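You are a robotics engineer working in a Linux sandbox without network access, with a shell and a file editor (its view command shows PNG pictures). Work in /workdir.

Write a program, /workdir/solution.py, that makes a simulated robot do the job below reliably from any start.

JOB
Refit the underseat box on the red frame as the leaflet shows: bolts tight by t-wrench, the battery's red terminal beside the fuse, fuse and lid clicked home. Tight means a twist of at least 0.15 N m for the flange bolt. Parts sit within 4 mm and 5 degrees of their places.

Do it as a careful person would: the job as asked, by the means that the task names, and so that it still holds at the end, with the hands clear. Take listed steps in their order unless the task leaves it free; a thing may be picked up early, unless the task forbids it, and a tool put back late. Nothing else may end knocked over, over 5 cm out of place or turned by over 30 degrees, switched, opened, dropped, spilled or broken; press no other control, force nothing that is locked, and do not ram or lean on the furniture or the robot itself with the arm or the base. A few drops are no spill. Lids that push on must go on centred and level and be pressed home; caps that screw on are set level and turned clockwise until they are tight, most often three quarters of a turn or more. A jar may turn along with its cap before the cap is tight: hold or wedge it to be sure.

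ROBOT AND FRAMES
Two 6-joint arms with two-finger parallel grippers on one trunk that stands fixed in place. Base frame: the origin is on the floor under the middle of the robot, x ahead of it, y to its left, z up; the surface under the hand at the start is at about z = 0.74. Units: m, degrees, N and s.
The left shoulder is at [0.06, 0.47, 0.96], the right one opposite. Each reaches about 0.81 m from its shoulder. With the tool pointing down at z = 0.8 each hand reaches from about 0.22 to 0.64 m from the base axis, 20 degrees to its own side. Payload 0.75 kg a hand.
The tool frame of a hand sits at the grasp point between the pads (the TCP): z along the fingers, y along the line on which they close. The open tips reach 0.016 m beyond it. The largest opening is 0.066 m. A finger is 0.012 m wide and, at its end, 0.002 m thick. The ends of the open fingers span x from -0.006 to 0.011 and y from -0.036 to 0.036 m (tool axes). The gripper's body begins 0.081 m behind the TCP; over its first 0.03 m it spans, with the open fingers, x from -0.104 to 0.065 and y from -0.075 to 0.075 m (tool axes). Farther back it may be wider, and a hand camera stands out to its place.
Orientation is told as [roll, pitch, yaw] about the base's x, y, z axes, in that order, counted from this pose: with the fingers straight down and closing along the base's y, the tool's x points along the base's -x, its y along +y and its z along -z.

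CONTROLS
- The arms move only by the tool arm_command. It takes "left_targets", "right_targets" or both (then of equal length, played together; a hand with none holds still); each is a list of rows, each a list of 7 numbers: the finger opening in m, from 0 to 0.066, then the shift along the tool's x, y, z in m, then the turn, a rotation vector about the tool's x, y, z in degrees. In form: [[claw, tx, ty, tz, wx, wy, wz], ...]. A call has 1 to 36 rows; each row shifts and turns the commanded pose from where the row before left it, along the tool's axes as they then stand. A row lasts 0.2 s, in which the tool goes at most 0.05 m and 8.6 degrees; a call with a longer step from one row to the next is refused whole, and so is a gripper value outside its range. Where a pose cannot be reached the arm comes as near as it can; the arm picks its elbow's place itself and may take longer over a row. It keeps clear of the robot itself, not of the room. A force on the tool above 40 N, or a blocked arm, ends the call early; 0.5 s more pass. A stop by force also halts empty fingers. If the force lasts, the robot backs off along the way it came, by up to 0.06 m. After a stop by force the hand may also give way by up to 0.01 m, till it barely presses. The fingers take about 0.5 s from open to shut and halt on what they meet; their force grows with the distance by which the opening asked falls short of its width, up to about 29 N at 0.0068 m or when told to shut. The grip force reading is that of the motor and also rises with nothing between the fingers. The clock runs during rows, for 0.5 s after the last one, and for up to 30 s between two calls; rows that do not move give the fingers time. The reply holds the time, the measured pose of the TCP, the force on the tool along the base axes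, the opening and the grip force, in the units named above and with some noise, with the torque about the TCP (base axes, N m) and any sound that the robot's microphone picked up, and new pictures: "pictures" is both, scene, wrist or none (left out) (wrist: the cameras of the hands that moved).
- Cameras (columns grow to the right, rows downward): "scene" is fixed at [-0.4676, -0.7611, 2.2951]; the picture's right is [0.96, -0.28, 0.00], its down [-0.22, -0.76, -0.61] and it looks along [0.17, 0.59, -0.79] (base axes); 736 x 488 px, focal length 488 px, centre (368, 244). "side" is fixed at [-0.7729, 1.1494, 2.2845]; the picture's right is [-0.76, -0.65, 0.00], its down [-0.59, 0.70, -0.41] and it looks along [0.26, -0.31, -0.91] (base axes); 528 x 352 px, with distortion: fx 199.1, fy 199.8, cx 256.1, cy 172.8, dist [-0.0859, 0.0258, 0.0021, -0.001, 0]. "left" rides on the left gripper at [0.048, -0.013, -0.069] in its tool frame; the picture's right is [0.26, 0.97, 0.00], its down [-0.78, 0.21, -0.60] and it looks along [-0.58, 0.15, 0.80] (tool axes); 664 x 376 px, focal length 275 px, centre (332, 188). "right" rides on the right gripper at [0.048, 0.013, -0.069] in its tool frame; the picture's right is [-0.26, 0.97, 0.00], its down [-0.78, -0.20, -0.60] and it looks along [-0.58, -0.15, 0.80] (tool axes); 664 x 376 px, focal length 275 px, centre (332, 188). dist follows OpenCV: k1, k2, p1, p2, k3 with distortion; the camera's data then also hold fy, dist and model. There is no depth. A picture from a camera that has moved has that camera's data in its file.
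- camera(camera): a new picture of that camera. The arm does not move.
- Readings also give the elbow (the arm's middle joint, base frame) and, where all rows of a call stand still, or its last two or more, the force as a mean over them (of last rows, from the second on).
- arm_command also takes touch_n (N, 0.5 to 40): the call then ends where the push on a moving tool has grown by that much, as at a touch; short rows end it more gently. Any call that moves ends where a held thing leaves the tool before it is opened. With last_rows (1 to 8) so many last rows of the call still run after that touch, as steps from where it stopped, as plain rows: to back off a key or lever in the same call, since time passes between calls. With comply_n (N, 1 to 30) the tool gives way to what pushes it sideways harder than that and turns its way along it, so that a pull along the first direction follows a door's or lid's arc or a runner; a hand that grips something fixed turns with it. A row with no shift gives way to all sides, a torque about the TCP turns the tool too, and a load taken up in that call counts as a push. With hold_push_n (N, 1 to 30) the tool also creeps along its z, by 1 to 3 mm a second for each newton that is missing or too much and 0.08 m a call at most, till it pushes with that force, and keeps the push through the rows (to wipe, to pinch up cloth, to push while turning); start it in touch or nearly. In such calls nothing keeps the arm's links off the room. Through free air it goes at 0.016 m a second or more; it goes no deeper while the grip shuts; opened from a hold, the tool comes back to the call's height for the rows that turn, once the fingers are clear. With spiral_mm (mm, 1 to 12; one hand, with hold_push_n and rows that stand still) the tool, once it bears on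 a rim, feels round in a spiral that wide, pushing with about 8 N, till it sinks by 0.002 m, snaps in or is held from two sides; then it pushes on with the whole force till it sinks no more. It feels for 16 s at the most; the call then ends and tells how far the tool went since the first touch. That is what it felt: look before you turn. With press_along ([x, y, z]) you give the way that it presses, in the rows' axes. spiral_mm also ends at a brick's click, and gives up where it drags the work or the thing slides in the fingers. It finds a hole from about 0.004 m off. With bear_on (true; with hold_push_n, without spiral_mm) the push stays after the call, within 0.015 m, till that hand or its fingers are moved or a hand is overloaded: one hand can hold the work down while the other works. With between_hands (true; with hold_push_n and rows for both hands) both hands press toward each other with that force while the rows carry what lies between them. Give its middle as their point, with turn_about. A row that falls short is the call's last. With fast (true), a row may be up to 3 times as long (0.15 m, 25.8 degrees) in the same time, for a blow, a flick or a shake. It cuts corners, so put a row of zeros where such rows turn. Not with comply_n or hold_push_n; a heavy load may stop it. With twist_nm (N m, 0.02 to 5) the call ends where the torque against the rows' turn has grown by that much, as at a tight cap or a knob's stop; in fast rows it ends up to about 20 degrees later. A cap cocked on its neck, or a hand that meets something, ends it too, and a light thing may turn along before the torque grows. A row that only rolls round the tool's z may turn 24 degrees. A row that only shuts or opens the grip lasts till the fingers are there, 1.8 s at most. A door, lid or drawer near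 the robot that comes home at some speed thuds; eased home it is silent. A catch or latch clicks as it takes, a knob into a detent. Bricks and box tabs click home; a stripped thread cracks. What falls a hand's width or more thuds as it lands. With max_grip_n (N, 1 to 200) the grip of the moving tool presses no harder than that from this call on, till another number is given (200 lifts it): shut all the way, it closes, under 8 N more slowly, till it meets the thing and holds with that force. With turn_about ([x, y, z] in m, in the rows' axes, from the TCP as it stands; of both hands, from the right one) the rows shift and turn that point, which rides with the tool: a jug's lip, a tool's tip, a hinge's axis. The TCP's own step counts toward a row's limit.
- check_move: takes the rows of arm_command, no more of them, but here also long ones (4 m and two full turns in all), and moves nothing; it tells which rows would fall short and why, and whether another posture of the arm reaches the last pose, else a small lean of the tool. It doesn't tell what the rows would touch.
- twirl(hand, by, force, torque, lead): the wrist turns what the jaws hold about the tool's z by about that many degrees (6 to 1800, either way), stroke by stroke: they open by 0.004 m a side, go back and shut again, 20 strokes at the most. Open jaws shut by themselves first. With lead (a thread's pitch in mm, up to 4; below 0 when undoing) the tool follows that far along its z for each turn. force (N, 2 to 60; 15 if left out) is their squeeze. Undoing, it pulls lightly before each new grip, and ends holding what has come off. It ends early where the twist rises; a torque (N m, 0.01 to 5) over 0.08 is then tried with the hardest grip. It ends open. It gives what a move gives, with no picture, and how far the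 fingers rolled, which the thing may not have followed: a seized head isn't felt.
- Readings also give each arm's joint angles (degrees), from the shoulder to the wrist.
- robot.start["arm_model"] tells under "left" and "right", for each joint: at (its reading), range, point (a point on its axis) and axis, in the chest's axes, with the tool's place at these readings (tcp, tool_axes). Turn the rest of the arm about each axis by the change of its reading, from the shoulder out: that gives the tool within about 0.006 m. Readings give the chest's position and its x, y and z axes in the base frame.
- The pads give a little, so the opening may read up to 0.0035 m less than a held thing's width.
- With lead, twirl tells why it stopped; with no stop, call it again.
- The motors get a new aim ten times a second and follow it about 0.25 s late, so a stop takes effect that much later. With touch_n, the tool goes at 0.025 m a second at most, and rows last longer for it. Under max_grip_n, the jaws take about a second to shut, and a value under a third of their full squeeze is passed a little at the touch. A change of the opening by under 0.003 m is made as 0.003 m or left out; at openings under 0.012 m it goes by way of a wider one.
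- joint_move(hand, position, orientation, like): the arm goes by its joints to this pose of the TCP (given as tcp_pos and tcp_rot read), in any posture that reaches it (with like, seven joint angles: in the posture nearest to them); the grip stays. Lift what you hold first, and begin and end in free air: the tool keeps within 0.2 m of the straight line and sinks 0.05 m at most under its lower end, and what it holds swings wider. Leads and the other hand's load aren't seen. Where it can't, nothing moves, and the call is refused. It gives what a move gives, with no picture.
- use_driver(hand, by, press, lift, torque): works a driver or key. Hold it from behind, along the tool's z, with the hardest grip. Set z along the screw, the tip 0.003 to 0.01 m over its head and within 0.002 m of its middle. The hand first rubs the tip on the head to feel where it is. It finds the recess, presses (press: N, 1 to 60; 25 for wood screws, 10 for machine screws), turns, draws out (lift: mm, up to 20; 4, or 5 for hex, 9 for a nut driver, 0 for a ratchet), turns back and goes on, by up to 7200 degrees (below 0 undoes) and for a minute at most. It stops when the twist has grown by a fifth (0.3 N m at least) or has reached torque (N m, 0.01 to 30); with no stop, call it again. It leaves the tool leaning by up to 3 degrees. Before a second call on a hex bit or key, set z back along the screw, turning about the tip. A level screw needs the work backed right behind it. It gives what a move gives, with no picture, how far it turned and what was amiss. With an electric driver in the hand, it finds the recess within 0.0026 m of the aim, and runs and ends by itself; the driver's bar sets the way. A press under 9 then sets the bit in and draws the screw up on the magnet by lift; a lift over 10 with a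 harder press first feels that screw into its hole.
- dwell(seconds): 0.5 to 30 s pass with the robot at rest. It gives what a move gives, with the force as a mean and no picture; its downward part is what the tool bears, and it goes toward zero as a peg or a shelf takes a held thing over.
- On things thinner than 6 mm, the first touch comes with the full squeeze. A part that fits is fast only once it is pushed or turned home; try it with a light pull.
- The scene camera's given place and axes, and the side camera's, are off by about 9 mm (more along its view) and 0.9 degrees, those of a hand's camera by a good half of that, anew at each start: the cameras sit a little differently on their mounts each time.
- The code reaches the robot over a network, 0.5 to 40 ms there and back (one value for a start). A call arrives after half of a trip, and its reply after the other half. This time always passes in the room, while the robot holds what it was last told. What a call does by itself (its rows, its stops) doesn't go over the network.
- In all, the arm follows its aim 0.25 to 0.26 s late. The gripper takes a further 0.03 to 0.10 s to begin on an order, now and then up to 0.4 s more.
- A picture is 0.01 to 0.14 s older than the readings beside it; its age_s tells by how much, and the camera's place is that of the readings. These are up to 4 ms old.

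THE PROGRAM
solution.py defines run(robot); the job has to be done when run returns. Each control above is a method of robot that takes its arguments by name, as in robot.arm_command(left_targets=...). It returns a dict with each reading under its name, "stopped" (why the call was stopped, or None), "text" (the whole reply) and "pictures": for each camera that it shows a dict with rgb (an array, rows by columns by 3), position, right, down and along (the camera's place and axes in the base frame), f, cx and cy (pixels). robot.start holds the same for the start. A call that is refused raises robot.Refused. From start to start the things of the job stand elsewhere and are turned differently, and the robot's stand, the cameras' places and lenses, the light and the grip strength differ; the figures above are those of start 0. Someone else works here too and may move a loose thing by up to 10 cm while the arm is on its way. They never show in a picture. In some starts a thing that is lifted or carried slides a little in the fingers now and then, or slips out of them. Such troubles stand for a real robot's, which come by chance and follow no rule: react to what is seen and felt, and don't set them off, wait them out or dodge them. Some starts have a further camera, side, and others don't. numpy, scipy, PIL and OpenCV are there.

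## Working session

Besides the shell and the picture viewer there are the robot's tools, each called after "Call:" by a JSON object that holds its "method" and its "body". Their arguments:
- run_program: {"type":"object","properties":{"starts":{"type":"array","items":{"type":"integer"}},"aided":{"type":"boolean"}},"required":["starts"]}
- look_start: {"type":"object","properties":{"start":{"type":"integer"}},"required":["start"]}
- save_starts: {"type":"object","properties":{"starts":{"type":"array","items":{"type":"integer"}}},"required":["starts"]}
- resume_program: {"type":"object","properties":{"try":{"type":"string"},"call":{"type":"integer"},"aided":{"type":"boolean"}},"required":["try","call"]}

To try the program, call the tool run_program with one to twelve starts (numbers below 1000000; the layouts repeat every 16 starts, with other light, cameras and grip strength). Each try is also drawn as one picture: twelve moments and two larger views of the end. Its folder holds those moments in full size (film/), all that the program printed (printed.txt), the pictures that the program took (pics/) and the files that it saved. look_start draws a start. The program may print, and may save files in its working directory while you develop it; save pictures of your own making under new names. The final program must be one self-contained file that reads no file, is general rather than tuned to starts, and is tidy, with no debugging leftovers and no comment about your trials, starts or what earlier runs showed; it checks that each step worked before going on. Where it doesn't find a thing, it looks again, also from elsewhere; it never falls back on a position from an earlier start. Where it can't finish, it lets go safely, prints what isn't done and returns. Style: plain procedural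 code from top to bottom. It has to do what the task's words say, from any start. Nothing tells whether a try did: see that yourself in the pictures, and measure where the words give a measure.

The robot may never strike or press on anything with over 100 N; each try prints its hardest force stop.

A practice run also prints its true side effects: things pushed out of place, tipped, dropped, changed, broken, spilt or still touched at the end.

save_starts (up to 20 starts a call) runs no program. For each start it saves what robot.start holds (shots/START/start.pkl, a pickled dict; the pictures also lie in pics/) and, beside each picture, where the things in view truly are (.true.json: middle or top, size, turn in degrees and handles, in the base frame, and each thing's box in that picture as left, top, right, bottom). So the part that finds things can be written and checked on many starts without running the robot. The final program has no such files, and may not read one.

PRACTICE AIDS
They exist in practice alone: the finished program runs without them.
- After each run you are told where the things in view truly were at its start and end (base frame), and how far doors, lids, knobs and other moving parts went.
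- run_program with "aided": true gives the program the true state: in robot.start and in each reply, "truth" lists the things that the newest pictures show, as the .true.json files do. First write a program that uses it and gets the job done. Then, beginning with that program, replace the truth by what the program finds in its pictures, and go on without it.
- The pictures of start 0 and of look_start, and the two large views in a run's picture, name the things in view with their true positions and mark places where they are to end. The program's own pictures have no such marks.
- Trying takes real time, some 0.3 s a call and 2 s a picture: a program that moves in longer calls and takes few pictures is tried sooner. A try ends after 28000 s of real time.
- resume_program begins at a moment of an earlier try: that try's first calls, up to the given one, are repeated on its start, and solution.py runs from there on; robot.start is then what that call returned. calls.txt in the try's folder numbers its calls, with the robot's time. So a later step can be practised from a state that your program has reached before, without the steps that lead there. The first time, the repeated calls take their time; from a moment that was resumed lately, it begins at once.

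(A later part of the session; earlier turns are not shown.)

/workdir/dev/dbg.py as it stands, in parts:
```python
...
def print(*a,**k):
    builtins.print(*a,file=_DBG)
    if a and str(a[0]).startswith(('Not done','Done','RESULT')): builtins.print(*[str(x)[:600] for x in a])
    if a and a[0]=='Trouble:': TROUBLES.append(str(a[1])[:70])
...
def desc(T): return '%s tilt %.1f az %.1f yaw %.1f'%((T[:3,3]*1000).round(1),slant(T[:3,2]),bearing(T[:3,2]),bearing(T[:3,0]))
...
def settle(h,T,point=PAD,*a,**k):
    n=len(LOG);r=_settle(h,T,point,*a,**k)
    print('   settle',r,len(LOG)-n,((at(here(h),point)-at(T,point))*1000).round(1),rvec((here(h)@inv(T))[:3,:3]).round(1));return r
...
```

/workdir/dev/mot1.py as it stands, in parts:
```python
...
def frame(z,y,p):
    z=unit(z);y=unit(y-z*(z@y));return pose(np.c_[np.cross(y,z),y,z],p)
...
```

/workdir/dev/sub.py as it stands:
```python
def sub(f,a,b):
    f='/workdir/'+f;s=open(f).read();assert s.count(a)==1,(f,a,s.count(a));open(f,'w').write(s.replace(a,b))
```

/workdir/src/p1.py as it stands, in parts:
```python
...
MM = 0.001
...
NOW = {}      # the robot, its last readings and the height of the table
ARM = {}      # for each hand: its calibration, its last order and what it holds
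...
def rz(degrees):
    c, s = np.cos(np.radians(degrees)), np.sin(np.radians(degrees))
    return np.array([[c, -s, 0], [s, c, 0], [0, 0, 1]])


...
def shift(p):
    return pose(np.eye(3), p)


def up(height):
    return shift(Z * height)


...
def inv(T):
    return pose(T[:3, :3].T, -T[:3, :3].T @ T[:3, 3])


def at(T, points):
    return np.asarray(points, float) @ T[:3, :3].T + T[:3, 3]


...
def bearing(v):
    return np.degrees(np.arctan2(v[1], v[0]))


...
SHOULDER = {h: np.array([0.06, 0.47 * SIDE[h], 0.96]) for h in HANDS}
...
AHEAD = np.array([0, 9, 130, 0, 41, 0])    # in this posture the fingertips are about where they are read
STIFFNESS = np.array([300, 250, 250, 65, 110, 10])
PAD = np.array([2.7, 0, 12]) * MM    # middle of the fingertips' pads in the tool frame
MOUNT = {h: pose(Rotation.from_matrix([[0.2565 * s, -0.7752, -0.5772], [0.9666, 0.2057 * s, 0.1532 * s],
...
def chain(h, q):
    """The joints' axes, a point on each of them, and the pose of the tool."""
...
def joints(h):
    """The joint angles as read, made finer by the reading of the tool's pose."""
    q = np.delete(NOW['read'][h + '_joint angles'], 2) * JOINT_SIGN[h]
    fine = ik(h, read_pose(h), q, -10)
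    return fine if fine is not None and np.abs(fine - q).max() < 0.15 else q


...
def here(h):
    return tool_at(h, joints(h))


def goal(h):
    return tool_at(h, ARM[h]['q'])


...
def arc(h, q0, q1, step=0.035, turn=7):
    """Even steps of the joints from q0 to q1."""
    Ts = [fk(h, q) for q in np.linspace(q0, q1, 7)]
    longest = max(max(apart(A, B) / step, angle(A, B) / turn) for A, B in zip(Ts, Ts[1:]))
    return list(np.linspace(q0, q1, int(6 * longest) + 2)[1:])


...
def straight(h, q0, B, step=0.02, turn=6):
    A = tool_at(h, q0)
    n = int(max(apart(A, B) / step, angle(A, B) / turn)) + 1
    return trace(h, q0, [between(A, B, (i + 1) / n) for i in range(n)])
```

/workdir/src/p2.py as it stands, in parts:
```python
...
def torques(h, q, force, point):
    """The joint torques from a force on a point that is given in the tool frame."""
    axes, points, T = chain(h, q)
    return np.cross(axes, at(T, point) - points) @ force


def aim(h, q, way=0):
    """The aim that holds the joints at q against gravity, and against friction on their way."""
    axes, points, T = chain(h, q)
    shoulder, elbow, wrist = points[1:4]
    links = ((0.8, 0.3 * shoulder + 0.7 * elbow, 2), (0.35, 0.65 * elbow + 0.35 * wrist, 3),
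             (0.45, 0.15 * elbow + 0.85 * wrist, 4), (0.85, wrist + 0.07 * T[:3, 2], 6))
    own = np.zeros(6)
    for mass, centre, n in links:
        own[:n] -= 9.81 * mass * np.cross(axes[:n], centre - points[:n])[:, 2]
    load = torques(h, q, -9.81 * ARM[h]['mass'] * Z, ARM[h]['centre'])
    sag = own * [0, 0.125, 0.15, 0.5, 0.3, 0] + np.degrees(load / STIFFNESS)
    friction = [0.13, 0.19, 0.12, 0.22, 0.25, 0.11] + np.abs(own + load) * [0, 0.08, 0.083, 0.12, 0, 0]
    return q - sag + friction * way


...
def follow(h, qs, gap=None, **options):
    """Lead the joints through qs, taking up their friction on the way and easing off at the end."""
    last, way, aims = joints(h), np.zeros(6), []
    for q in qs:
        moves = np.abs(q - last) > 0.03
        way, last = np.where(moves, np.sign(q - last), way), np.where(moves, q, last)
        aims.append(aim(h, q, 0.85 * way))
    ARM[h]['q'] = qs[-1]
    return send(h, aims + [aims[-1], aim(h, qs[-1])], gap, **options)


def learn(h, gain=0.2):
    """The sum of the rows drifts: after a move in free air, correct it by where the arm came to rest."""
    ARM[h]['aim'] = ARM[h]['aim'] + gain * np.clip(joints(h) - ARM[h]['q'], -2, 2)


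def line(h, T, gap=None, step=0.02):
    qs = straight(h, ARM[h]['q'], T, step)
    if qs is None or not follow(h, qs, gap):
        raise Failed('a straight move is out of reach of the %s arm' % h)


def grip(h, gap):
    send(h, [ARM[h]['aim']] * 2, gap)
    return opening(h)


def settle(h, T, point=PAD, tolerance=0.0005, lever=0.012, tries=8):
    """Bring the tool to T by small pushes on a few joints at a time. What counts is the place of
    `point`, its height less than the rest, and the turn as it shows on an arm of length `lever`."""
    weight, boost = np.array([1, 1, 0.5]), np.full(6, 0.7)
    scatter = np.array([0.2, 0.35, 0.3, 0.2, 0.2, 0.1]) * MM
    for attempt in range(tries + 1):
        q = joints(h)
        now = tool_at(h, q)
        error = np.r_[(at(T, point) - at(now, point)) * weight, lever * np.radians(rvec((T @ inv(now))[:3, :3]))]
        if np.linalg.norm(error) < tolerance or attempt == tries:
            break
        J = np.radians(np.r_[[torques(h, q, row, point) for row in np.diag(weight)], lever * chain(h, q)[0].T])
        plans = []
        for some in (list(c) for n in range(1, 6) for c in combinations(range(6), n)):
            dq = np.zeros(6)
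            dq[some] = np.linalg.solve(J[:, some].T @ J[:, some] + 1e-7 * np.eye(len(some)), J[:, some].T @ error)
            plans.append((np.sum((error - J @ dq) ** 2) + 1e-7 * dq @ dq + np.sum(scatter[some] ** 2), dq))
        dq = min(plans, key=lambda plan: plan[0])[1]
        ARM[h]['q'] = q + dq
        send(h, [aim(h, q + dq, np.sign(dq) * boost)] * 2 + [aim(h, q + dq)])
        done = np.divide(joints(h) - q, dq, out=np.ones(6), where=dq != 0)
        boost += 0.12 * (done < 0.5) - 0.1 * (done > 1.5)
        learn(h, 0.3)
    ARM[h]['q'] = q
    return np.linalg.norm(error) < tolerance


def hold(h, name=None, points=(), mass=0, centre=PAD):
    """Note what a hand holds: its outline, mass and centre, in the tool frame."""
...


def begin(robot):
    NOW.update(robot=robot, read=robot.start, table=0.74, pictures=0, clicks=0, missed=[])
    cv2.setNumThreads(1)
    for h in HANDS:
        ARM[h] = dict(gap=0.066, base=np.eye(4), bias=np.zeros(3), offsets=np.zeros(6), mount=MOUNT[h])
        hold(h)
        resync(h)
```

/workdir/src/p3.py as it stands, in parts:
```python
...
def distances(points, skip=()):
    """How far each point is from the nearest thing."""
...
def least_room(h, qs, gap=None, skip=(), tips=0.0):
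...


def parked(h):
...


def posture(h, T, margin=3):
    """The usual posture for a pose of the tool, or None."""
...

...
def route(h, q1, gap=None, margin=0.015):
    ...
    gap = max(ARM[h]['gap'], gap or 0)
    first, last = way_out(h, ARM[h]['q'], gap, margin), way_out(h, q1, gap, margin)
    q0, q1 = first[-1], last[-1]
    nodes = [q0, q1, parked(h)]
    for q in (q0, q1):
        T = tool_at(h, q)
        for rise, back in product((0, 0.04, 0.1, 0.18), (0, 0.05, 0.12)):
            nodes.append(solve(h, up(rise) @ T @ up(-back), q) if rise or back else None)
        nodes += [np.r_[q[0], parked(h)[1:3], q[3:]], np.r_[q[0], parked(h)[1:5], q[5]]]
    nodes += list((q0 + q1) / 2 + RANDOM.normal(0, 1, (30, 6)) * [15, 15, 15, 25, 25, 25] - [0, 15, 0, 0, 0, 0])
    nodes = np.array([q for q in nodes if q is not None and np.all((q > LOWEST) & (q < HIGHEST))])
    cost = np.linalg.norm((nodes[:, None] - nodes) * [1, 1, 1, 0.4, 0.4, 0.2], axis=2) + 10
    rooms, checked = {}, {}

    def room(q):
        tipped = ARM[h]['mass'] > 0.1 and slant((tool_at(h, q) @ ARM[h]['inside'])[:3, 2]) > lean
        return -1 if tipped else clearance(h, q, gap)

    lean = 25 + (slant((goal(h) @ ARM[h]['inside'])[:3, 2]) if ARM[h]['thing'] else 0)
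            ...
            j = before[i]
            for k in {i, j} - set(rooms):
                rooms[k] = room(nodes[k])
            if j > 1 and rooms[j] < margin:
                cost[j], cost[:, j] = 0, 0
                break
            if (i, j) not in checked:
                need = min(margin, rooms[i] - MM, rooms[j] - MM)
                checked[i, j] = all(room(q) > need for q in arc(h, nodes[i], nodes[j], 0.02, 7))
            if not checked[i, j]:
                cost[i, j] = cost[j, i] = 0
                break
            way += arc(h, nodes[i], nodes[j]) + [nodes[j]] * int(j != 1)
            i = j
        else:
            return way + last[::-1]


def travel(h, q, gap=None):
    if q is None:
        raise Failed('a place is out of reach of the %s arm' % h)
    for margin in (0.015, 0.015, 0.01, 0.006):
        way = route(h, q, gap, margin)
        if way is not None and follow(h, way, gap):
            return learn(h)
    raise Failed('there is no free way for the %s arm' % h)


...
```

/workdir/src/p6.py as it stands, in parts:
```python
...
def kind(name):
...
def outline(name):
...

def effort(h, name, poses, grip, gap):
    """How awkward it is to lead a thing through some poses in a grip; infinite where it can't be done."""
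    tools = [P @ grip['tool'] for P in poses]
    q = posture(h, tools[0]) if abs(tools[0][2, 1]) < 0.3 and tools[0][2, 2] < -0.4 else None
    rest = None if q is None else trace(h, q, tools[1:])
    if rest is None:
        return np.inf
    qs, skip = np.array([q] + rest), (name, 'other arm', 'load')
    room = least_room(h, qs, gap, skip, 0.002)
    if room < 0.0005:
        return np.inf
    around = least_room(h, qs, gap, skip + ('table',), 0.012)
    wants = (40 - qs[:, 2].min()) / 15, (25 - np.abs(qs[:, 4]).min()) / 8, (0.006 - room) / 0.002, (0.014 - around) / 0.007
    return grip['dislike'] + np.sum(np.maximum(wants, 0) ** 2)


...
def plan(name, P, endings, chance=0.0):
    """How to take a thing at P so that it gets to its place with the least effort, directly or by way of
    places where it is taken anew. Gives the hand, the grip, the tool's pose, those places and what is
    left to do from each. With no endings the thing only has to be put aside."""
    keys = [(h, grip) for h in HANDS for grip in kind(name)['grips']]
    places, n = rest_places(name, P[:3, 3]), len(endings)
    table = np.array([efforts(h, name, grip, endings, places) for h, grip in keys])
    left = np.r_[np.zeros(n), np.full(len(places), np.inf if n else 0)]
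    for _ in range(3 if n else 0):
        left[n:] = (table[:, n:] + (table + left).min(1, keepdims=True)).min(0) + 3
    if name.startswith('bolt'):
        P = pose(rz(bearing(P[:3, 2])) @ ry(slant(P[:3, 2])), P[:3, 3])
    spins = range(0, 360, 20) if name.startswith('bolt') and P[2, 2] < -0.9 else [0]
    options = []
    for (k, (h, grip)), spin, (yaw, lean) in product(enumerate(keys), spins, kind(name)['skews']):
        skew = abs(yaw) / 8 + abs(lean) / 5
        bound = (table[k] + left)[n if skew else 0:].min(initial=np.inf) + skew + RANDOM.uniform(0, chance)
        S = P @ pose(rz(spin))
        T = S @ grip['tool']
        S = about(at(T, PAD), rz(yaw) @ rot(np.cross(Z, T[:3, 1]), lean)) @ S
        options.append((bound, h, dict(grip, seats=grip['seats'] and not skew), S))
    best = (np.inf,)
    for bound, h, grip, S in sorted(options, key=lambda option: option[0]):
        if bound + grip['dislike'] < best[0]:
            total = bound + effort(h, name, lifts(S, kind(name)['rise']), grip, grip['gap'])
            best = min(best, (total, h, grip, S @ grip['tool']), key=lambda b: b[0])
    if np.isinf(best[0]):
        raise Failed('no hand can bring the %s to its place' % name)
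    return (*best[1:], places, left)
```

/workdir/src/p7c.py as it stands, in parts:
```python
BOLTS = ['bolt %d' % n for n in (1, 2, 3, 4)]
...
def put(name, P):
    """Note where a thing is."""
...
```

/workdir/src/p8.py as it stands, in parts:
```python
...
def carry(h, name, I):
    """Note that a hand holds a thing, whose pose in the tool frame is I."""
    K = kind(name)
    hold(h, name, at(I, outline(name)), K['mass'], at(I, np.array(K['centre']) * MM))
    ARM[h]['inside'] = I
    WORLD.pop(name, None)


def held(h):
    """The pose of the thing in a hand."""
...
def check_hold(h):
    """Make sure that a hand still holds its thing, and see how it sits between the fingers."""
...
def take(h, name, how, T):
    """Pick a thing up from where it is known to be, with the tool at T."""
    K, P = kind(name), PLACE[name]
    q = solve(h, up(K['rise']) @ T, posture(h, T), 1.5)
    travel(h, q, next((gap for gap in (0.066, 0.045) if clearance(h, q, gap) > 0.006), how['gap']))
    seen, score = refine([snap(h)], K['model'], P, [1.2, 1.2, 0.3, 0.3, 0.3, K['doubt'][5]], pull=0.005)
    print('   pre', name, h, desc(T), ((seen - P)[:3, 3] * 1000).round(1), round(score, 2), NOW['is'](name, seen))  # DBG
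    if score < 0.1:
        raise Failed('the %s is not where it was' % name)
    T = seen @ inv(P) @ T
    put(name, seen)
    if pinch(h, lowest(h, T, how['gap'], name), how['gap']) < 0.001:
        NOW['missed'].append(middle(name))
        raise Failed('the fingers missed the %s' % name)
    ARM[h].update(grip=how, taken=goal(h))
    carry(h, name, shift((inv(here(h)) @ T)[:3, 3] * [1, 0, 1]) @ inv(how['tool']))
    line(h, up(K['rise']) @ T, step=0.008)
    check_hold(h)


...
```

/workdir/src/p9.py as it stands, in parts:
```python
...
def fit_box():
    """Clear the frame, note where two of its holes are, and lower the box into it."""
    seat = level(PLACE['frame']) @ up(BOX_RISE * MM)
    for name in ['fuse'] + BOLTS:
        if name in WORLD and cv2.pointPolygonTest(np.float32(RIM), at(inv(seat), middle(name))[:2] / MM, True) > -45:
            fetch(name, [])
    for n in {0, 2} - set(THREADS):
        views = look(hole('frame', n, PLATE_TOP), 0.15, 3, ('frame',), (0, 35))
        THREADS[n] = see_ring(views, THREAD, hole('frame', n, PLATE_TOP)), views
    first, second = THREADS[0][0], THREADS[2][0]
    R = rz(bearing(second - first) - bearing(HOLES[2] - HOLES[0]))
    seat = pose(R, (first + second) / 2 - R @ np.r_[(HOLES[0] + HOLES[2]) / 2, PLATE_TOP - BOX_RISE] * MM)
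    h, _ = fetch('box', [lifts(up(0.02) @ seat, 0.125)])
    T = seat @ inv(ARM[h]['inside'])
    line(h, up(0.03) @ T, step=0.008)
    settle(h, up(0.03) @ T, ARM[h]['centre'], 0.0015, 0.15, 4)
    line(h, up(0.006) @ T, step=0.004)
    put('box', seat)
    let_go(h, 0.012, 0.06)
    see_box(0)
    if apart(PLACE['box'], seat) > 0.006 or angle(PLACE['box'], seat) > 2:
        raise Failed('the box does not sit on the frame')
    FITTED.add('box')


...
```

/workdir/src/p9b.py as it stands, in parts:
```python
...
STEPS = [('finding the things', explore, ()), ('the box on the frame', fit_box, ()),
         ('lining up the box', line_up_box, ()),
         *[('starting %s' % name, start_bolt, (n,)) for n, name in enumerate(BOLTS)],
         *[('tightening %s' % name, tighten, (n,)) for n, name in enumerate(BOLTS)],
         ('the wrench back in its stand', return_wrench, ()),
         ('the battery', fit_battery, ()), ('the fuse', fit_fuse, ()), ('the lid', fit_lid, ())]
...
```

View /workdir/runs/052_start5/film.png

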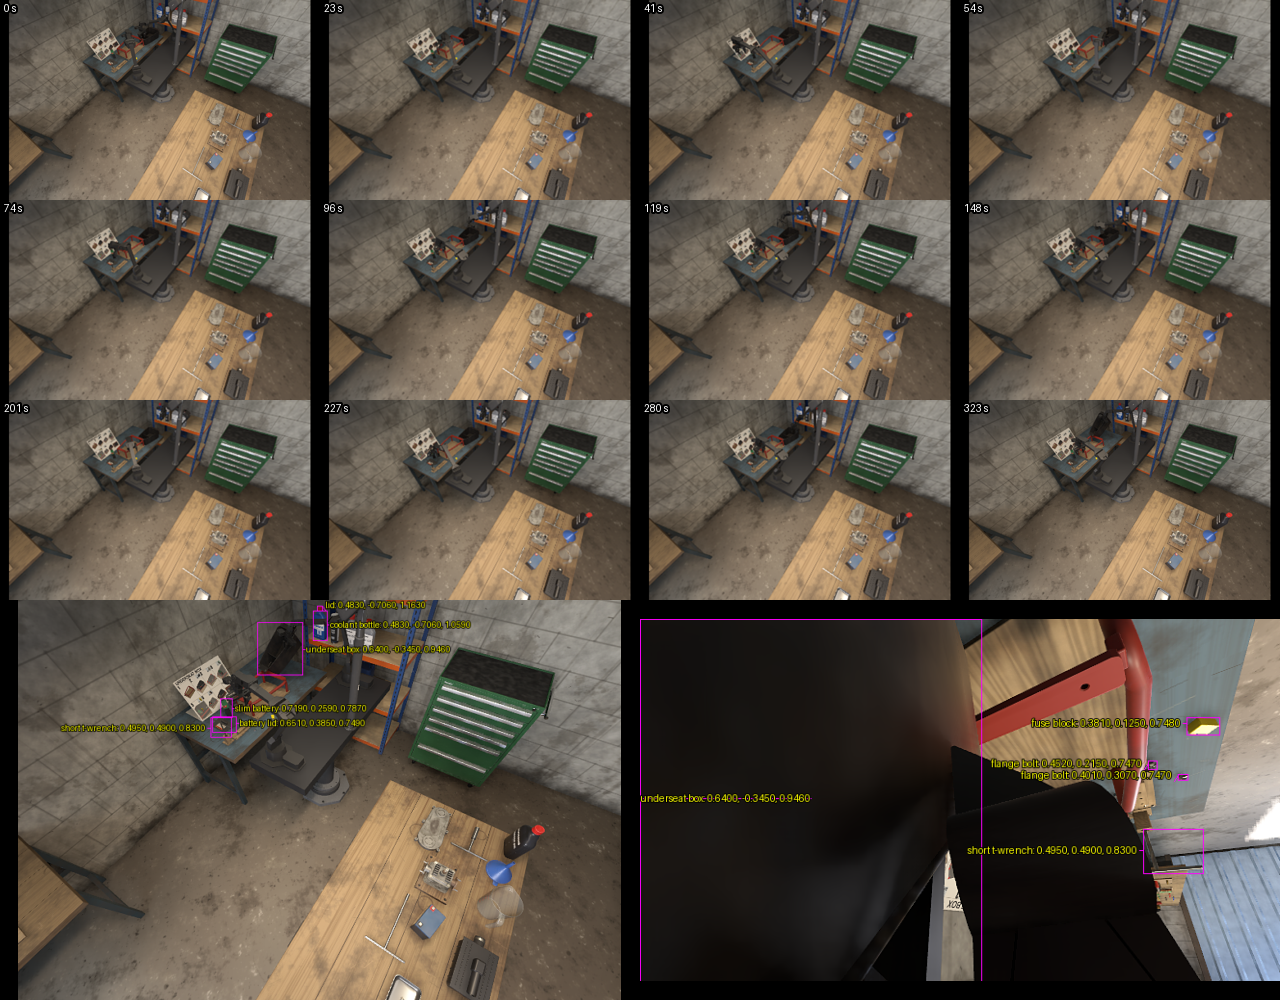

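```bash
cd /workdir; cat > tmp/ed.py <<'E'
exec(open('/workdir/dev/sub.py').read())
sub('src/p1.py',"STIFFNESS = np.array([300, 250, 250, 65, 110, 10])\n","STIFFNESS = np.array([300, 160, 250, 65, 110, 10])\nSTALL = 12.4    # N m; the shoulder can hold more than this, but it cannot rise against it\n")
sub('src/p2.py','''def aim(h, q, way=0):
    """The aim that holds the joints at q against gravity, and against friction on their way."""
    axes, points, T = chain(h, q)
''','''def weights(h, q, mass, centre):
    """The joint torques from the arm's own weight, and those from a load with its centre in the tool frame."""
    axes, points, T = chain(h, q)
''')
sub('src/p2.py','''    for mass, centre, n in links:
        own[:n] -= 9.81 * mass * np.cross(axes[:n], centre - points[:n])[:, 2]
    load = torques(h, q, -9.81 * ARM[h]['mass'] * Z, ARM[h]['centre'])
''','''    for kg, point, n in links:
        own[:n] -= 9.81 * kg * np.cross(axes[:n], point - points[:n])[:, 2]
    return own, torques(h, q, -9.81 * mass * Z, centre)


def strain(h, q, load=None):
    """The torque on the shoulder, with what the hand holds or with a load of this mass and centre."""
    return sum(weights(h, q, *(load or (ARM[h]['mass'], ARM[h]['centre']))))[1]


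def aim(h, q, way=0):
    """The aim that holds the joints at q against gravity, and against friction on their way."""
    own, load = weights(h, q, ARM[h]['mass'], ARM[h]['centre'])
''')
sub('src/p2.py','''    """Lead the joints through qs, taking up their friction on the way and easing off at the end."""
    last, way, aims = joints(h), np.zeros(6), []
    for q in qs:
        moves = np.abs(q - last) > 0.03
        way, last = np.where(moves, np.sign(q - last), way), np.where(moves, q, last)
        aims.append(aim(h, q, 0.85 * way))
''','''    """Lead the joints through qs, taking up their friction on the way and easing off at the end.
    The more the shoulder bears, the more slowly it can rise."""
    last, way, aims = joints(h), np.zeros(6), []
    for q0, q1 in zip([last] + list(qs), qs):
        rows = int(max(q0[1] - q1[1], 0) / max(2.2 * (STALL - strain(h, q0)), 0.3)) + 1
        for q in np.linspace(q0, q1, rows + 1)[1:]:
            moves = np.abs(q - last) > 0.03
            way, last = np.where(moves, np.sign(q - last), way), np.where(moves, q, last)
            aims.append(aim(h, q, 0.85 * way))
''')
sub('src/p2.py','''            plans.append((np.sum((error - J @ dq) ** 2) + 1e-7 * dq @ dq + np.sum(scatter[some] ** 2), dq))
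''','''            if dq[1] >= 0 or may_rise:
                plans.append((np.sum((error - J @ dq) ** 2) + 1e-7 * dq @ dq + np.sum(scatter[some] ** 2), dq))
''')
sub('src/p2.py',"        plans = []\n","        plans, may_rise = [], strain(h, q) < STALL + 0.1\n")
sub('src/p3.py','''        nodes += [np.r_[q[0], parked(h)[1:3], q[3:]], np.r_[q[0], parked(h)[1:5], q[5]]]
''','''        nodes += [np.r_[q[0], parked(h)[1:3], q[3:]], np.r_[q[0], parked(h)[1:5], q[5]]]
        nodes += [q + by * np.array([0, -1, 0, 0, 0.8, 0]) for by in (10, 20)]
''')
sub('src/p3.py','''                checked[i, j] = all(room(q) > need for q in arc(h, nodes[i], nodes[j], 0.02, 7))
''','''                rises = nodes[j][1] < nodes[i][1] - 1
                checked[i, j] = all(room(q) > need and not (rises and strain(h, q) > STALL)
                                    for q in arc(h, nodes[i], nodes[j], 0.02, 7))
''')
sub('src/p3.py',"    for margin in (0.015, 0.015, 0.01, 0.006):\n","    for margin in (0.05, 0.05, 0.035, 0.02) if ARM[h]['mass'] > HEAVY else (0.015, 0.015, 0.01, 0.006):\n")
sub('src/p1.py',"STALL = 12.4    # N m; the shoulder can hold more than this, but it cannot rise against it\n","STALL = 12.4    # N m; the shoulder can hold more than this, but it cannot rise against it\nHEAVY = 0.3     # kg; a thing of this mass droops in the fingers, and cannot be lifted far out\n")
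sub('src/p6.py','''    wants = (40 - qs[:, 2].min()) / 15, (25 - np.abs(qs[:, 4]).min()) / 8, (0.006 - room) / 0.002, (0.014 - around) / 0.007
    return grip['dislike'] + np.sum(np.maximum(wants, 0) ** 2)
''','''    wants = ((40 - qs[:, 2].min()) / 15, (25 - np.abs(qs[:, 4]).min()) / 8, (0.006 - room) / 0.002,
             (0.014 - around) / 0.007, (strain(h, q, load_of(name, grip['tool'])) - STALL + 0.5) / 0.8)
    return grip['dislike'] + np.sum(np.maximum(wants, 0) ** 2)


def slide(h, name, P, T):
    """The shift over the table that brings a thing at P, with the tool on it at T, to where it can be lifted."""
    load, points = load_of(name, inv(P) @ T), at(P, outline(name))
    inward = bearing(SHOULDER[h] - T[:3, 3])
    for skip, far, turn in product(([], BOLTS + ['fuse']), np.arange(0, 0.2, 0.02), (0, -20, 20, -40, 40, -60, 60)):
        by, skip = far * rz(inward + turn) @ X, (name, 'table', 'other arm', *skip)
        q = posture(h, shift(by) @ T)
        if q is not None and strain(h, q, load) < STALL - 0.25 - 0.1 * NOW['chance']:
            if not far or all(distances(points + t * by, skip).min() > 0.004 for t in np.linspace(0.2, 1, 9)) \\
                    and least_room(h, straight(h, q, T), 0.04, skip + ('load',)) > 0.003:
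                return by
    return None
''')
sub('src/p6.py','''def effort(h, name, poses, grip, gap):''','''def load_of(name, tool):
    """The mass of a thing, and its centre in the frame of a tool that has this pose on it."""
    return kind(name)['mass'], at(inv(tool), np.array(kind(name)['centre']) * MM)


def effort(h, name, poses, grip, gap):''')
sub('src/p6.py','''            best = min(best, (total, h, grip, S @ grip['tool']), key=lambda b: b[0])
''','''            if total < best[0] and slide(h, name, P, S @ grip['tool']) is not None:
                best = total, h, grip, S @ grip['tool']
''')
sub('src/p8.py','''    K = kind(name)
    hold(h, name, at(I, outline(name)), K['mass'], at(I, np.array(K['centre']) * MM))
''','''    hold(h, name, at(I, outline(name)), *load_of(name, inv(I)))
''')
sub('src/p8.py','''    T = seen @ inv(P) @ T
    put(name, seen)
''','''    by, T = slide(h, name, P, T), seen @ inv(P) @ T
    put(name, seen)
''')
sub('src/p8.py','''    ARM[h].update(grip=how, taken=goal(h))
    carry(h, name, shift((inv(here(h)) @ T)[:3, 3] * [1, 0, 1]) @ inv(how['tool']))
''','''    I = shift((inv(here(h)) @ T)[:3, 3] * [1, 0, 1]) @ inv(how['tool'])
    if by.any():
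        T = shift(by) @ T
        put(name, shift(by) @ seen)
        line(h, up(0.001) @ T, step=0.003)
        learn(h, 0.5)
        print('   slid', by, desc(inv(T) @ here(h)), strain(h, joints(h), load_of(name, inv(I))))  # DBG
    ARM[h].update(grip=how, taken=goal(h))
    carry(h, name, I)
''')
sub('src/p9.py','''    T = seat @ inv(ARM[h]['inside'])
    line(h, up(0.03) @ T, step=0.008)
    settle(h, up(0.03) @ T, ARM[h]['centre'], 0.0015, 0.15, 4)
    line(h, up(0.006) @ T, step=0.004)
''','''    for height in (0.135, 0.122, 0.075, 0.03):
        T = up(height) @ seat @ inv(ARM[h]['inside'])
        line(h, T, step=0.005)
        learn(h)
        settle(h, T, ARM[h]['centre'], 0.002, 0.15, 4)
        print('   box at', height, desc(inv(seat) @ held(h)), 'strain', strain(h, joints(h)))  # DBG
        if height > 0.1:
            check_hold(h)
    line(h, up(0.006) @ seat @ inv(ARM[h]['inside']), step=0.004)
''')
sub('src/p2.py',"pictures=0, clicks=0, missed=[])","pictures=0, clicks=0, missed=[], chance=0)")
E
python tmp/ed.py
cat > dev/short.py <<'E'
STEPS[2:12]=[]
E
dev/mk.sh dbg stop short; grep -n "def resume" -A3 dev/dbg.py | head -3
```

```text
69:def resume(robot):
70-    for f in sorted(glob.glob('/workdir/runs/*/ck_*.pkl'),key=os.path.getmtime)[::-1]:
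71-        D=pickle.load(open(f,'rb'));r=D['now']['read']
```

Call:
{"method": "run_program", "body": {"starts": [1,2,4,5,7,8,9,13], "aided": true}}

```text
start 1: the program ran to its end; ended at 496 s after 224 calls; force stops 1, the hardest at 40 N; side effects: slim battery is still touched; picture: runs/059_start1/film.png
truly, at the start (base frame, m): underseat box middle [0.561, -0.474, 0.795], turned -5.0 degrees; slim battery middle [0.625, 0.154, 0.787], turned 74.0 degrees; flange bolt middle [0.354, 0.322, 0.747], turned 143.0 degrees; flange bolt middle [0.394, 0.195, 0.749], turned -175.0 degrees; flange bolt middle [0.341, 0.216, 0.747], turned 139.0 degrees; flange bolt middle [0.375, 0.156, 0.747], turned 147.0 degrees; fuse block middle [0.472, 0.202, 0.753], turned 7.0 degrees; battery lid middle [0.589, 0.307, 0.749], turned -94.0 degrees; short t-wrench middle [0.445, 0.39, 0.83], turned 0.0 degrees
truly, at the end (base frame, m): underseat box middle [0.546, -0.1, 0.809], turned -90.0 degrees; slim battery middle [0.543, 0.006, 0.923], turned -90.0 degrees; fuse block middle [0.472, 0.202, 0.753], turned 7.0 degrees; battery lid middle [0.589, 0.307, 0.749], turned -94.0 degrees; leaflet middle [0.816, 0.107, 0.873], turned -95.0 degrees; lid middle [0.293, -0.811, 1.121], turned 177.0 degrees; spray can middle [0.293, -0.811, 1.037], turned 177.0 degrees; motor oil bottle middle [0.144, -0.805, 1.059], turned -180.0 degrees; lid middle [0.144, -0.805, 1.163], turned -180.0 degrees; coolant bottle middle [0.432, -0.807, 1.059], turned 176.0 degrees; lid middle [0.432, -0.807, 1.163], turned 176.0 degrees; short t-wrench middle [0.445, 0.39, 0.83], turned 0.0 degrees
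Not done: the battery, the fuse, the lid
RESULT t 495.6 cpu 113 calls 224 pics 83 troubles ['the left arm was stopped in row 5 (left hand): the force on the tool p', 'there is no free way for the left arm', 'there is no free way for the left arm', 'there is no free way for the left arm', 'there is no free way for the left arm', 'there is no free way for the left arm', 'there is no free way for the left arm', 'there is no free way for the left arm', 'there is no free way for the left arm', 'there is no free way for the left arm']

start 2: the program ran to its end; ended at 583 s after 261 calls; force stops 1, the hardest at 40 N; side effects: slim battery is still touched; picture: runs/059_start2/film.png
truly, at the start (base frame, m): underseat box middle [0.626, -0.512, 0.795], turned 30.0 degrees; slim battery middle [0.647, 0.164, 0.787], turned -49.0 degrees; flange bolt middle [0.389, 0.214, 0.746], turned -146.0 degrees; flange bolt middle [0.359, 0.253, 0.747], turned 128.0 degrees; flange bolt middle [0.475, 0.179, 0.747], turned -126.0 degrees; flange bolt middle [0.387, 0.081, 0.747], turned -46.0 degrees; fuse block middle [0.352, 0.134, 0.748], turned -7.0 degrees; battery lid middle [0.574, 0.292, 0.749], turned -92.0 degrees; short t-wrench middle [0.445, 0.39, 0.83], turned 0.0 degrees
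truly, at the end (base frame, m): underseat box middle [0.545, -0.101, 0.809], turned -90.0 degrees; slim battery middle [0.544, 0.005, 0.916], turned -90.0 degrees; fuse block middle [0.352, 0.134, 0.748], turned -7.0 degrees; battery lid middle [0.574, 0.292, 0.749], turned -92.0 degrees; leaflet middle [0.821, 0.039, 0.873], turned -90.0 degrees; lid middle [0.293, -0.811, 1.121], turned 177.0 degrees; spray can middle [0.293, -0.811, 1.037], turned 177.0 degrees; motor oil bottle middle [0.144, -0.805, 1.059], turned -180.0 degrees; lid middle [0.144, -0.805, 1.163], turned -180.0 degrees; coolant bottle middle [0.432, -0.807, 1.059], turned 176.0 degrees; lid middle [0.432, -0.807, 1.163], turned 176.0 degrees; short t-wrench middle [0.445, 0.39, 0.83], turned 0.0 degrees
Not done: the battery, the fuse, the lid
RESULT t 582.6 cpu 120 calls 261 pics 94 troubles ['the left arm was stopped in row 3 (left hand): the force on the tool p', 'there is no free way for the left arm', 'there is no free way for the left arm', 'there is no free way for the left arm', 'there is no free way for the left arm', 'there is no free way for the left arm', 'there is no free way for the left arm', 'there is no free way for the left arm', 'there is no free way for the left arm', 'there is no free way for the left arm']

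start 4: the program ran to its end; ended at 459 s after 200 calls; force stops 7, the hardest at 40 N; side effects: none; picture: runs/059_start4/film.png
truly, at the start (base frame, m): underseat box middle [0.699, -0.452, 0.795], turned -178.0 degrees; slim battery middle [0.663, 0.227, 0.787], turned -80.0 degrees; flange bolt middle [0.409, 0.264, 0.755], turned 166.0 degrees; flange bolt middle [0.483, 0.251, 0.747], turned -37.0 degrees; flange bolt middle [0.384, 0.184, 0.747], turned 22.0 degrees; fuse block middle [0.352, -0.098, 0.748], turned -123.0 degrees; battery lid middle [0.633, 0.342, 0.749], turned -94.0 degrees; short t-wrench middle [0.445, 0.44, 0.83], turned 0.0 degrees
truly, at the end (base frame, m): underseat box middle [0.545, -0.372, 0.795], turned -2.0 degrees; slim battery middle [0.663, 0.227, 0.787], turned -80.0 degrees; flange bolt middle [0.409, 0.264, 0.755], turned 166.0 degrees; fuse block middle [0.352, -0.098, 0.748], turned -123.0 degrees; battery lid middle [0.633, 0.342, 0.749], turned -94.0 degrees; short t-wrench middle [0.445, 0.44, 0.83], turned 0.0 degrees; lid middle [0.293, -0.761, 1.121], turned 177.0 degrees; spray can middle [0.293, -0.761, 1.037], turned 177.0 degrees; motor oil bottle middle [0.144, -0.755, 1.059], turned -180.0 degrees; coolant bottle middle [0.432, -0.757, 1.059], turned 176.0 degrees; motor oil bottle middle [0.006, -0.755, 1.059], turned 177.0 degrees
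Not done: the box on the frame, the battery, the fuse, the lid
RESULT t 459.1 cpu 111 calls 200 pics 68 troubles ['there is no free way for the right arm', 'the right arm was stopped in row 6 (right hand): the force on the tool', 'the right arm was stopped in row 7 (right hand): the force on the tool', 'the right arm was stopped in row 6 (right hand): the force on the tool', 'the right arm was stopped in row 6 (right hand): the force on the tool', 'the right arm was stopped in row 6 (right hand): the force on the tool', 'the right arm was stopped in row 8 (right hand): the force on the tool', 'the right arm was stopped in row 8 (right hand): the force on the tool']

start 5: the program ran to its end; ended at 336 s after 162 calls; force stops 10, the hardest at 40 N; side effects: seat tub is still touched; picture: runs/059_start5/film.png
truly, at the start (base frame, m): underseat box middle [0.514, -0.381, 0.795], turned -94.0 degrees; slim battery middle [0.719, 0.259, 0.787], turned -122.0 degrees; flange bolt middle [0.482, 0.405, 0.755], turned 114.0 degrees; flange bolt middle [0.531, 0.334, 0.747], turned -146.0 degrees; flange bolt middle [0.401, 0.307, 0.747], turned 124.0 degrees; flange bolt middle [0.452, 0.215, 0.747], turned -144.0 degrees; fuse block middle [0.381, 0.125, 0.748], turned 139.0 degrees; battery lid middle [0.651, 0.385, 0.749], turned -93.0 degrees; short t-wrench middle [0.495, 0.49, 0.83], turned 0.0 degrees
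truly, at the end (base frame, m): underseat box middle [0.581, -0.166, 1.021], turned -55.0 degrees; slim battery middle [0.719, 0.259, 0.787], turned -122.0 degrees; fuse block middle [0.381, 0.125, 0.748], turned 139.0 degrees; battery lid middle [0.651, 0.385, 0.749], turned -93.0 degrees; short t-wrench middle [0.495, 0.49, 0.83], turned 0.0 degrees
Not done: the box on the frame, the battery, the fuse, the lid
RESULT t 336.0 cpu 91 calls 162 pics 59 troubles ['the right arm was stopped in row 7 (right hand): the force on the tool', 'the right arm was stopped in row 14 (right hand): the force on the too', 'the right arm was stopped in row 12 (right hand): the force on the too', 'the right arm was stopped in row 9 (right hand): the force on the tool', 'the right arm was stopped in row 5 (right hand): the force on the tool', 'the right arm was stopped in row 7 (right hand): the force on the tool', 'the right arm was stopped in row 5 (right hand): the force on the tool', 'the right arm was stopped in row 7 (right hand): the force on the tool', 'the ri

start 7: the program ran to its end; ended at 808 s after 415 calls; force stops 1, the hardest at 40 N; side effects: none; picture: runs/059_start7/film.png
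truly, at the start (base frame, m): underseat box middle [0.606, -0.415, 0.795], turned -7.0 degrees; slim battery middle [0.605, 0.231, 0.787], turned -91.0 degrees; flange bolt middle [0.369, 0.386, 0.755], turned 167.0 degrees; flange bolt middle [0.322, 0.339, 0.747], turned 51.0 degrees; flange bolt middle [0.431, 0.241, 0.747], turned 139.0 degrees; flange bolt middle [0.523, 0.297, 0.747], turned 129.0 degrees; fuse block middle [0.424, 0.314, 0.753], turned 0.0 degrees; battery lid middle [0.617, 0.357, 0.749], turned -1.0 degrees; short t-wrench middle [0.395, 0.44, 0.83], turned 0.0 degrees
truly, at the end (base frame, m): underseat box middle [0.495, -0.05, 0.809], turned -90.0 degrees; slim battery middle [0.495, 0.062, 0.805], turned -89.0 degrees; flange bolt middle [0.431, 0.241, 0.747], turned 139.0 degrees; fuse block middle [0.443, 0.021, 0.833], turned 90.0 degrees; battery lid middle [0.495, 0.057, 0.864], turned -90.0 degrees; short t-wrench middle [0.395, 0.44, 0.83], turned 0.0 degrees; lid middle [0.243, -0.761, 1.121], turned 177.0 degrees; spray can middle [0.243, -0.761, 1.037], turned 177.0 degrees; coolant bottle middle [0.382, -0.757, 1.059], turned 176.0 degrees; lid middle [0.382, -0.757, 1.163], turned 176.0 degrees; motor oil bottle middle [0.094, -0.755, 1.059], turned -180.0 degrees; lid middle [0.094, -0.755, 1.163], turned -180.0 degrees
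Done.
RESULT t 807.8 cpu 114 calls 415 pics 123 troubles ['the left arm was stopped in row 3 (left hand): the force on the tool p']

start 8: the program ran to its end; ended at 775 s after 399 calls; force stops 0; side effects: none; picture: runs/059_start8/film.png
truly, at the start (base frame, m): underseat box middle [0.5, -0.385, 0.795], turned -77.0 degrees; slim battery middle [0.521, 0.267, 0.787], turned -153.0 degrees; flange bolt middle [0.414, 0.345, 0.747], turned 56.0 degrees; fuse block middle [0.419, 0.27, 0.748], turned 106.0 degrees; battery lid middle [0.546, 0.447, 0.749], turned 146.0 degrees; short t-wrench middle [0.345, 0.49, 0.83], turned 0.0 degrees
truly, at the end (base frame, m): underseat box middle [0.446, 0.0, 0.809], turned -90.0 degrees; slim battery middle [0.445, 0.111, 0.805], turned -90.0 degrees; flange bolt middle [0.282, 0.334, 0.747], turned -127.0 degrees; battery lid middle [0.446, 0.107, 0.864], turned -91.0 degrees; short t-wrench middle [0.345, 0.49, 0.83], turned 0.0 degrees; coolant bottle middle [0.332, -0.707, 1.059], turned 176.0 degrees; lid middle [0.332, -0.707, 1.163], turned 176.0 degrees; lid middle [0.193, -0.711, 1.121], turned 177.0 degrees; spray can middle [0.193, -0.711, 1.037], turned 177.0 degrees; motor oil bottle middle [0.044, -0.705, 1.059], turned -180.0 degrees; lid middle [0.044, -0.705, 1.163], turned -180.0 degrees
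Done.
RESULT t 774.9 cpu 134 calls 399 pics 131 troubles []

start 9: the program ran to its end; ended at 643 s after 354 calls; force stops 0; side effects: none; picture: runs/059_start9/film.png
truly, at the start (base frame, m): underseat box middle [0.579, -0.433, 0.795], turned -178.0 degrees; slim battery middle [0.536, 0.149, 0.787], turned -97.0 degrees; flange bolt middle [0.321, 0.325, 0.75], turned 29.0 degrees; flange bolt middle [0.331, 0.22, 0.746], turned -38.0 degrees; flange bolt middle [0.418, 0.211, 0.747], turned 86.0 degrees; flange bolt middle [0.309, 0.125, 0.747], turned -130.0 degrees; fuse block middle [0.465, 0.394, 0.748], turned 80.0 degrees; battery lid middle [0.445, 0.286, 0.749], turned -90.0 degrees; short t-wrench middle [0.295, 0.39, 0.83], turned 0.0 degrees; leaflet middle [0.713, 0.119, 0.873], turned -90.0 degrees
truly, at the end (base frame, m): underseat box middle [0.395, -0.1, 0.809], turned -90.0 degrees; slim battery middle [0.395, 0.011, 0.805], turned -90.0 degrees; flange bolt middle [0.331, 0.22, 0.746], turned -38.0 degrees; fuse block middle [0.343, -0.029, 0.833], turned -90.0 degrees; battery lid middle [0.395, 0.007, 0.864], turned -89.0 degrees; short t-wrench middle [0.295, 0.39, 0.83], turned 0.0 degrees; coolant bottle middle [0.282, -0.807, 1.059], turned 176.0 degrees; lid middle [0.282, -0.807, 1.163], turned 176.0 degrees; lid middle [0.143, -0.811, 1.121], turned 177.0 degrees; spray can middle [0.143, -0.811, 1.037], turned 177.0 degrees
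Done.
RESULT t 643.1 cpu 104 calls 354 pics 108 troubles []

start 13: the program ran to its end; ended at 1227 s after 594 calls; force stops 0; side effects: none; picture: runs/059_start13/film.png
truly, at the start (base frame, m): underseat box middle [0.468, -0.344, 0.795], turned -19.0 degrees; slim battery middle [0.606, 0.329, 0.787], turned -71.0 degrees; flange bolt middle [0.403, 0.461, 0.755], turned 101.0 degrees; flange bolt middle [0.423, 0.368, 0.749], turned -1.0 degrees; flange bolt middle [0.493, 0.35, 0.747], turned -136.0 degrees; flange bolt middle [0.397, 0.283, 0.747], turned -118.0 degrees; fuse block middle [0.518, 0.188, 0.758], turned 119.0 degrees; battery lid middle [0.597, 0.517, 0.749], turned 160.0 degrees; short t-wrench middle [0.395, 0.54, 0.83], turned 0.0 degrees
truly, at the end (base frame, m): underseat box middle [0.494, 0.053, 0.817], turned -90.0 degrees; slim battery middle [0.494, 0.164, 0.816], turned -90.0 degrees; flange bolt middle [0.403, 0.461, 0.755], turned 101.0 degrees; flange bolt middle [0.423, 0.368, 0.749], turned -1.0 degrees; flange bolt middle [0.493, 0.35, 0.747], turned -136.0 degrees; flange bolt middle [0.397, 0.283, 0.747], turned -118.0 degrees; battery lid middle [0.597, 0.517, 0.749], turned 160.0 degrees; lid middle [0.243, -0.661, 1.121], turned 177.0 degrees; spray can middle [0.243, -0.661, 1.037], turned 177.0 degrees; coolant bottle middle [0.382, -0.657, 1.059], turned 176.0 degrees; short t-wrench middle [0.395, 0.54, 0.83], turned 0.0 degrees; motor oil bottle middle [0.094, -0.655, 1.059], turned -180.0 degrees; lid middle [0.094, -0.655, 1.163], turned -180.0 degrees; motor oil bottle middle [-0.044, -0.655, 1.059], turned 177.0 degrees
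Not done: the fuse, the lid
RESULT t 1226.6 cpu 180 calls 594 pics 240 troubles ['the battery does not sit in its well', 'the fuse was not found', 'the fuse was not found', 'the fuse was not found']
```

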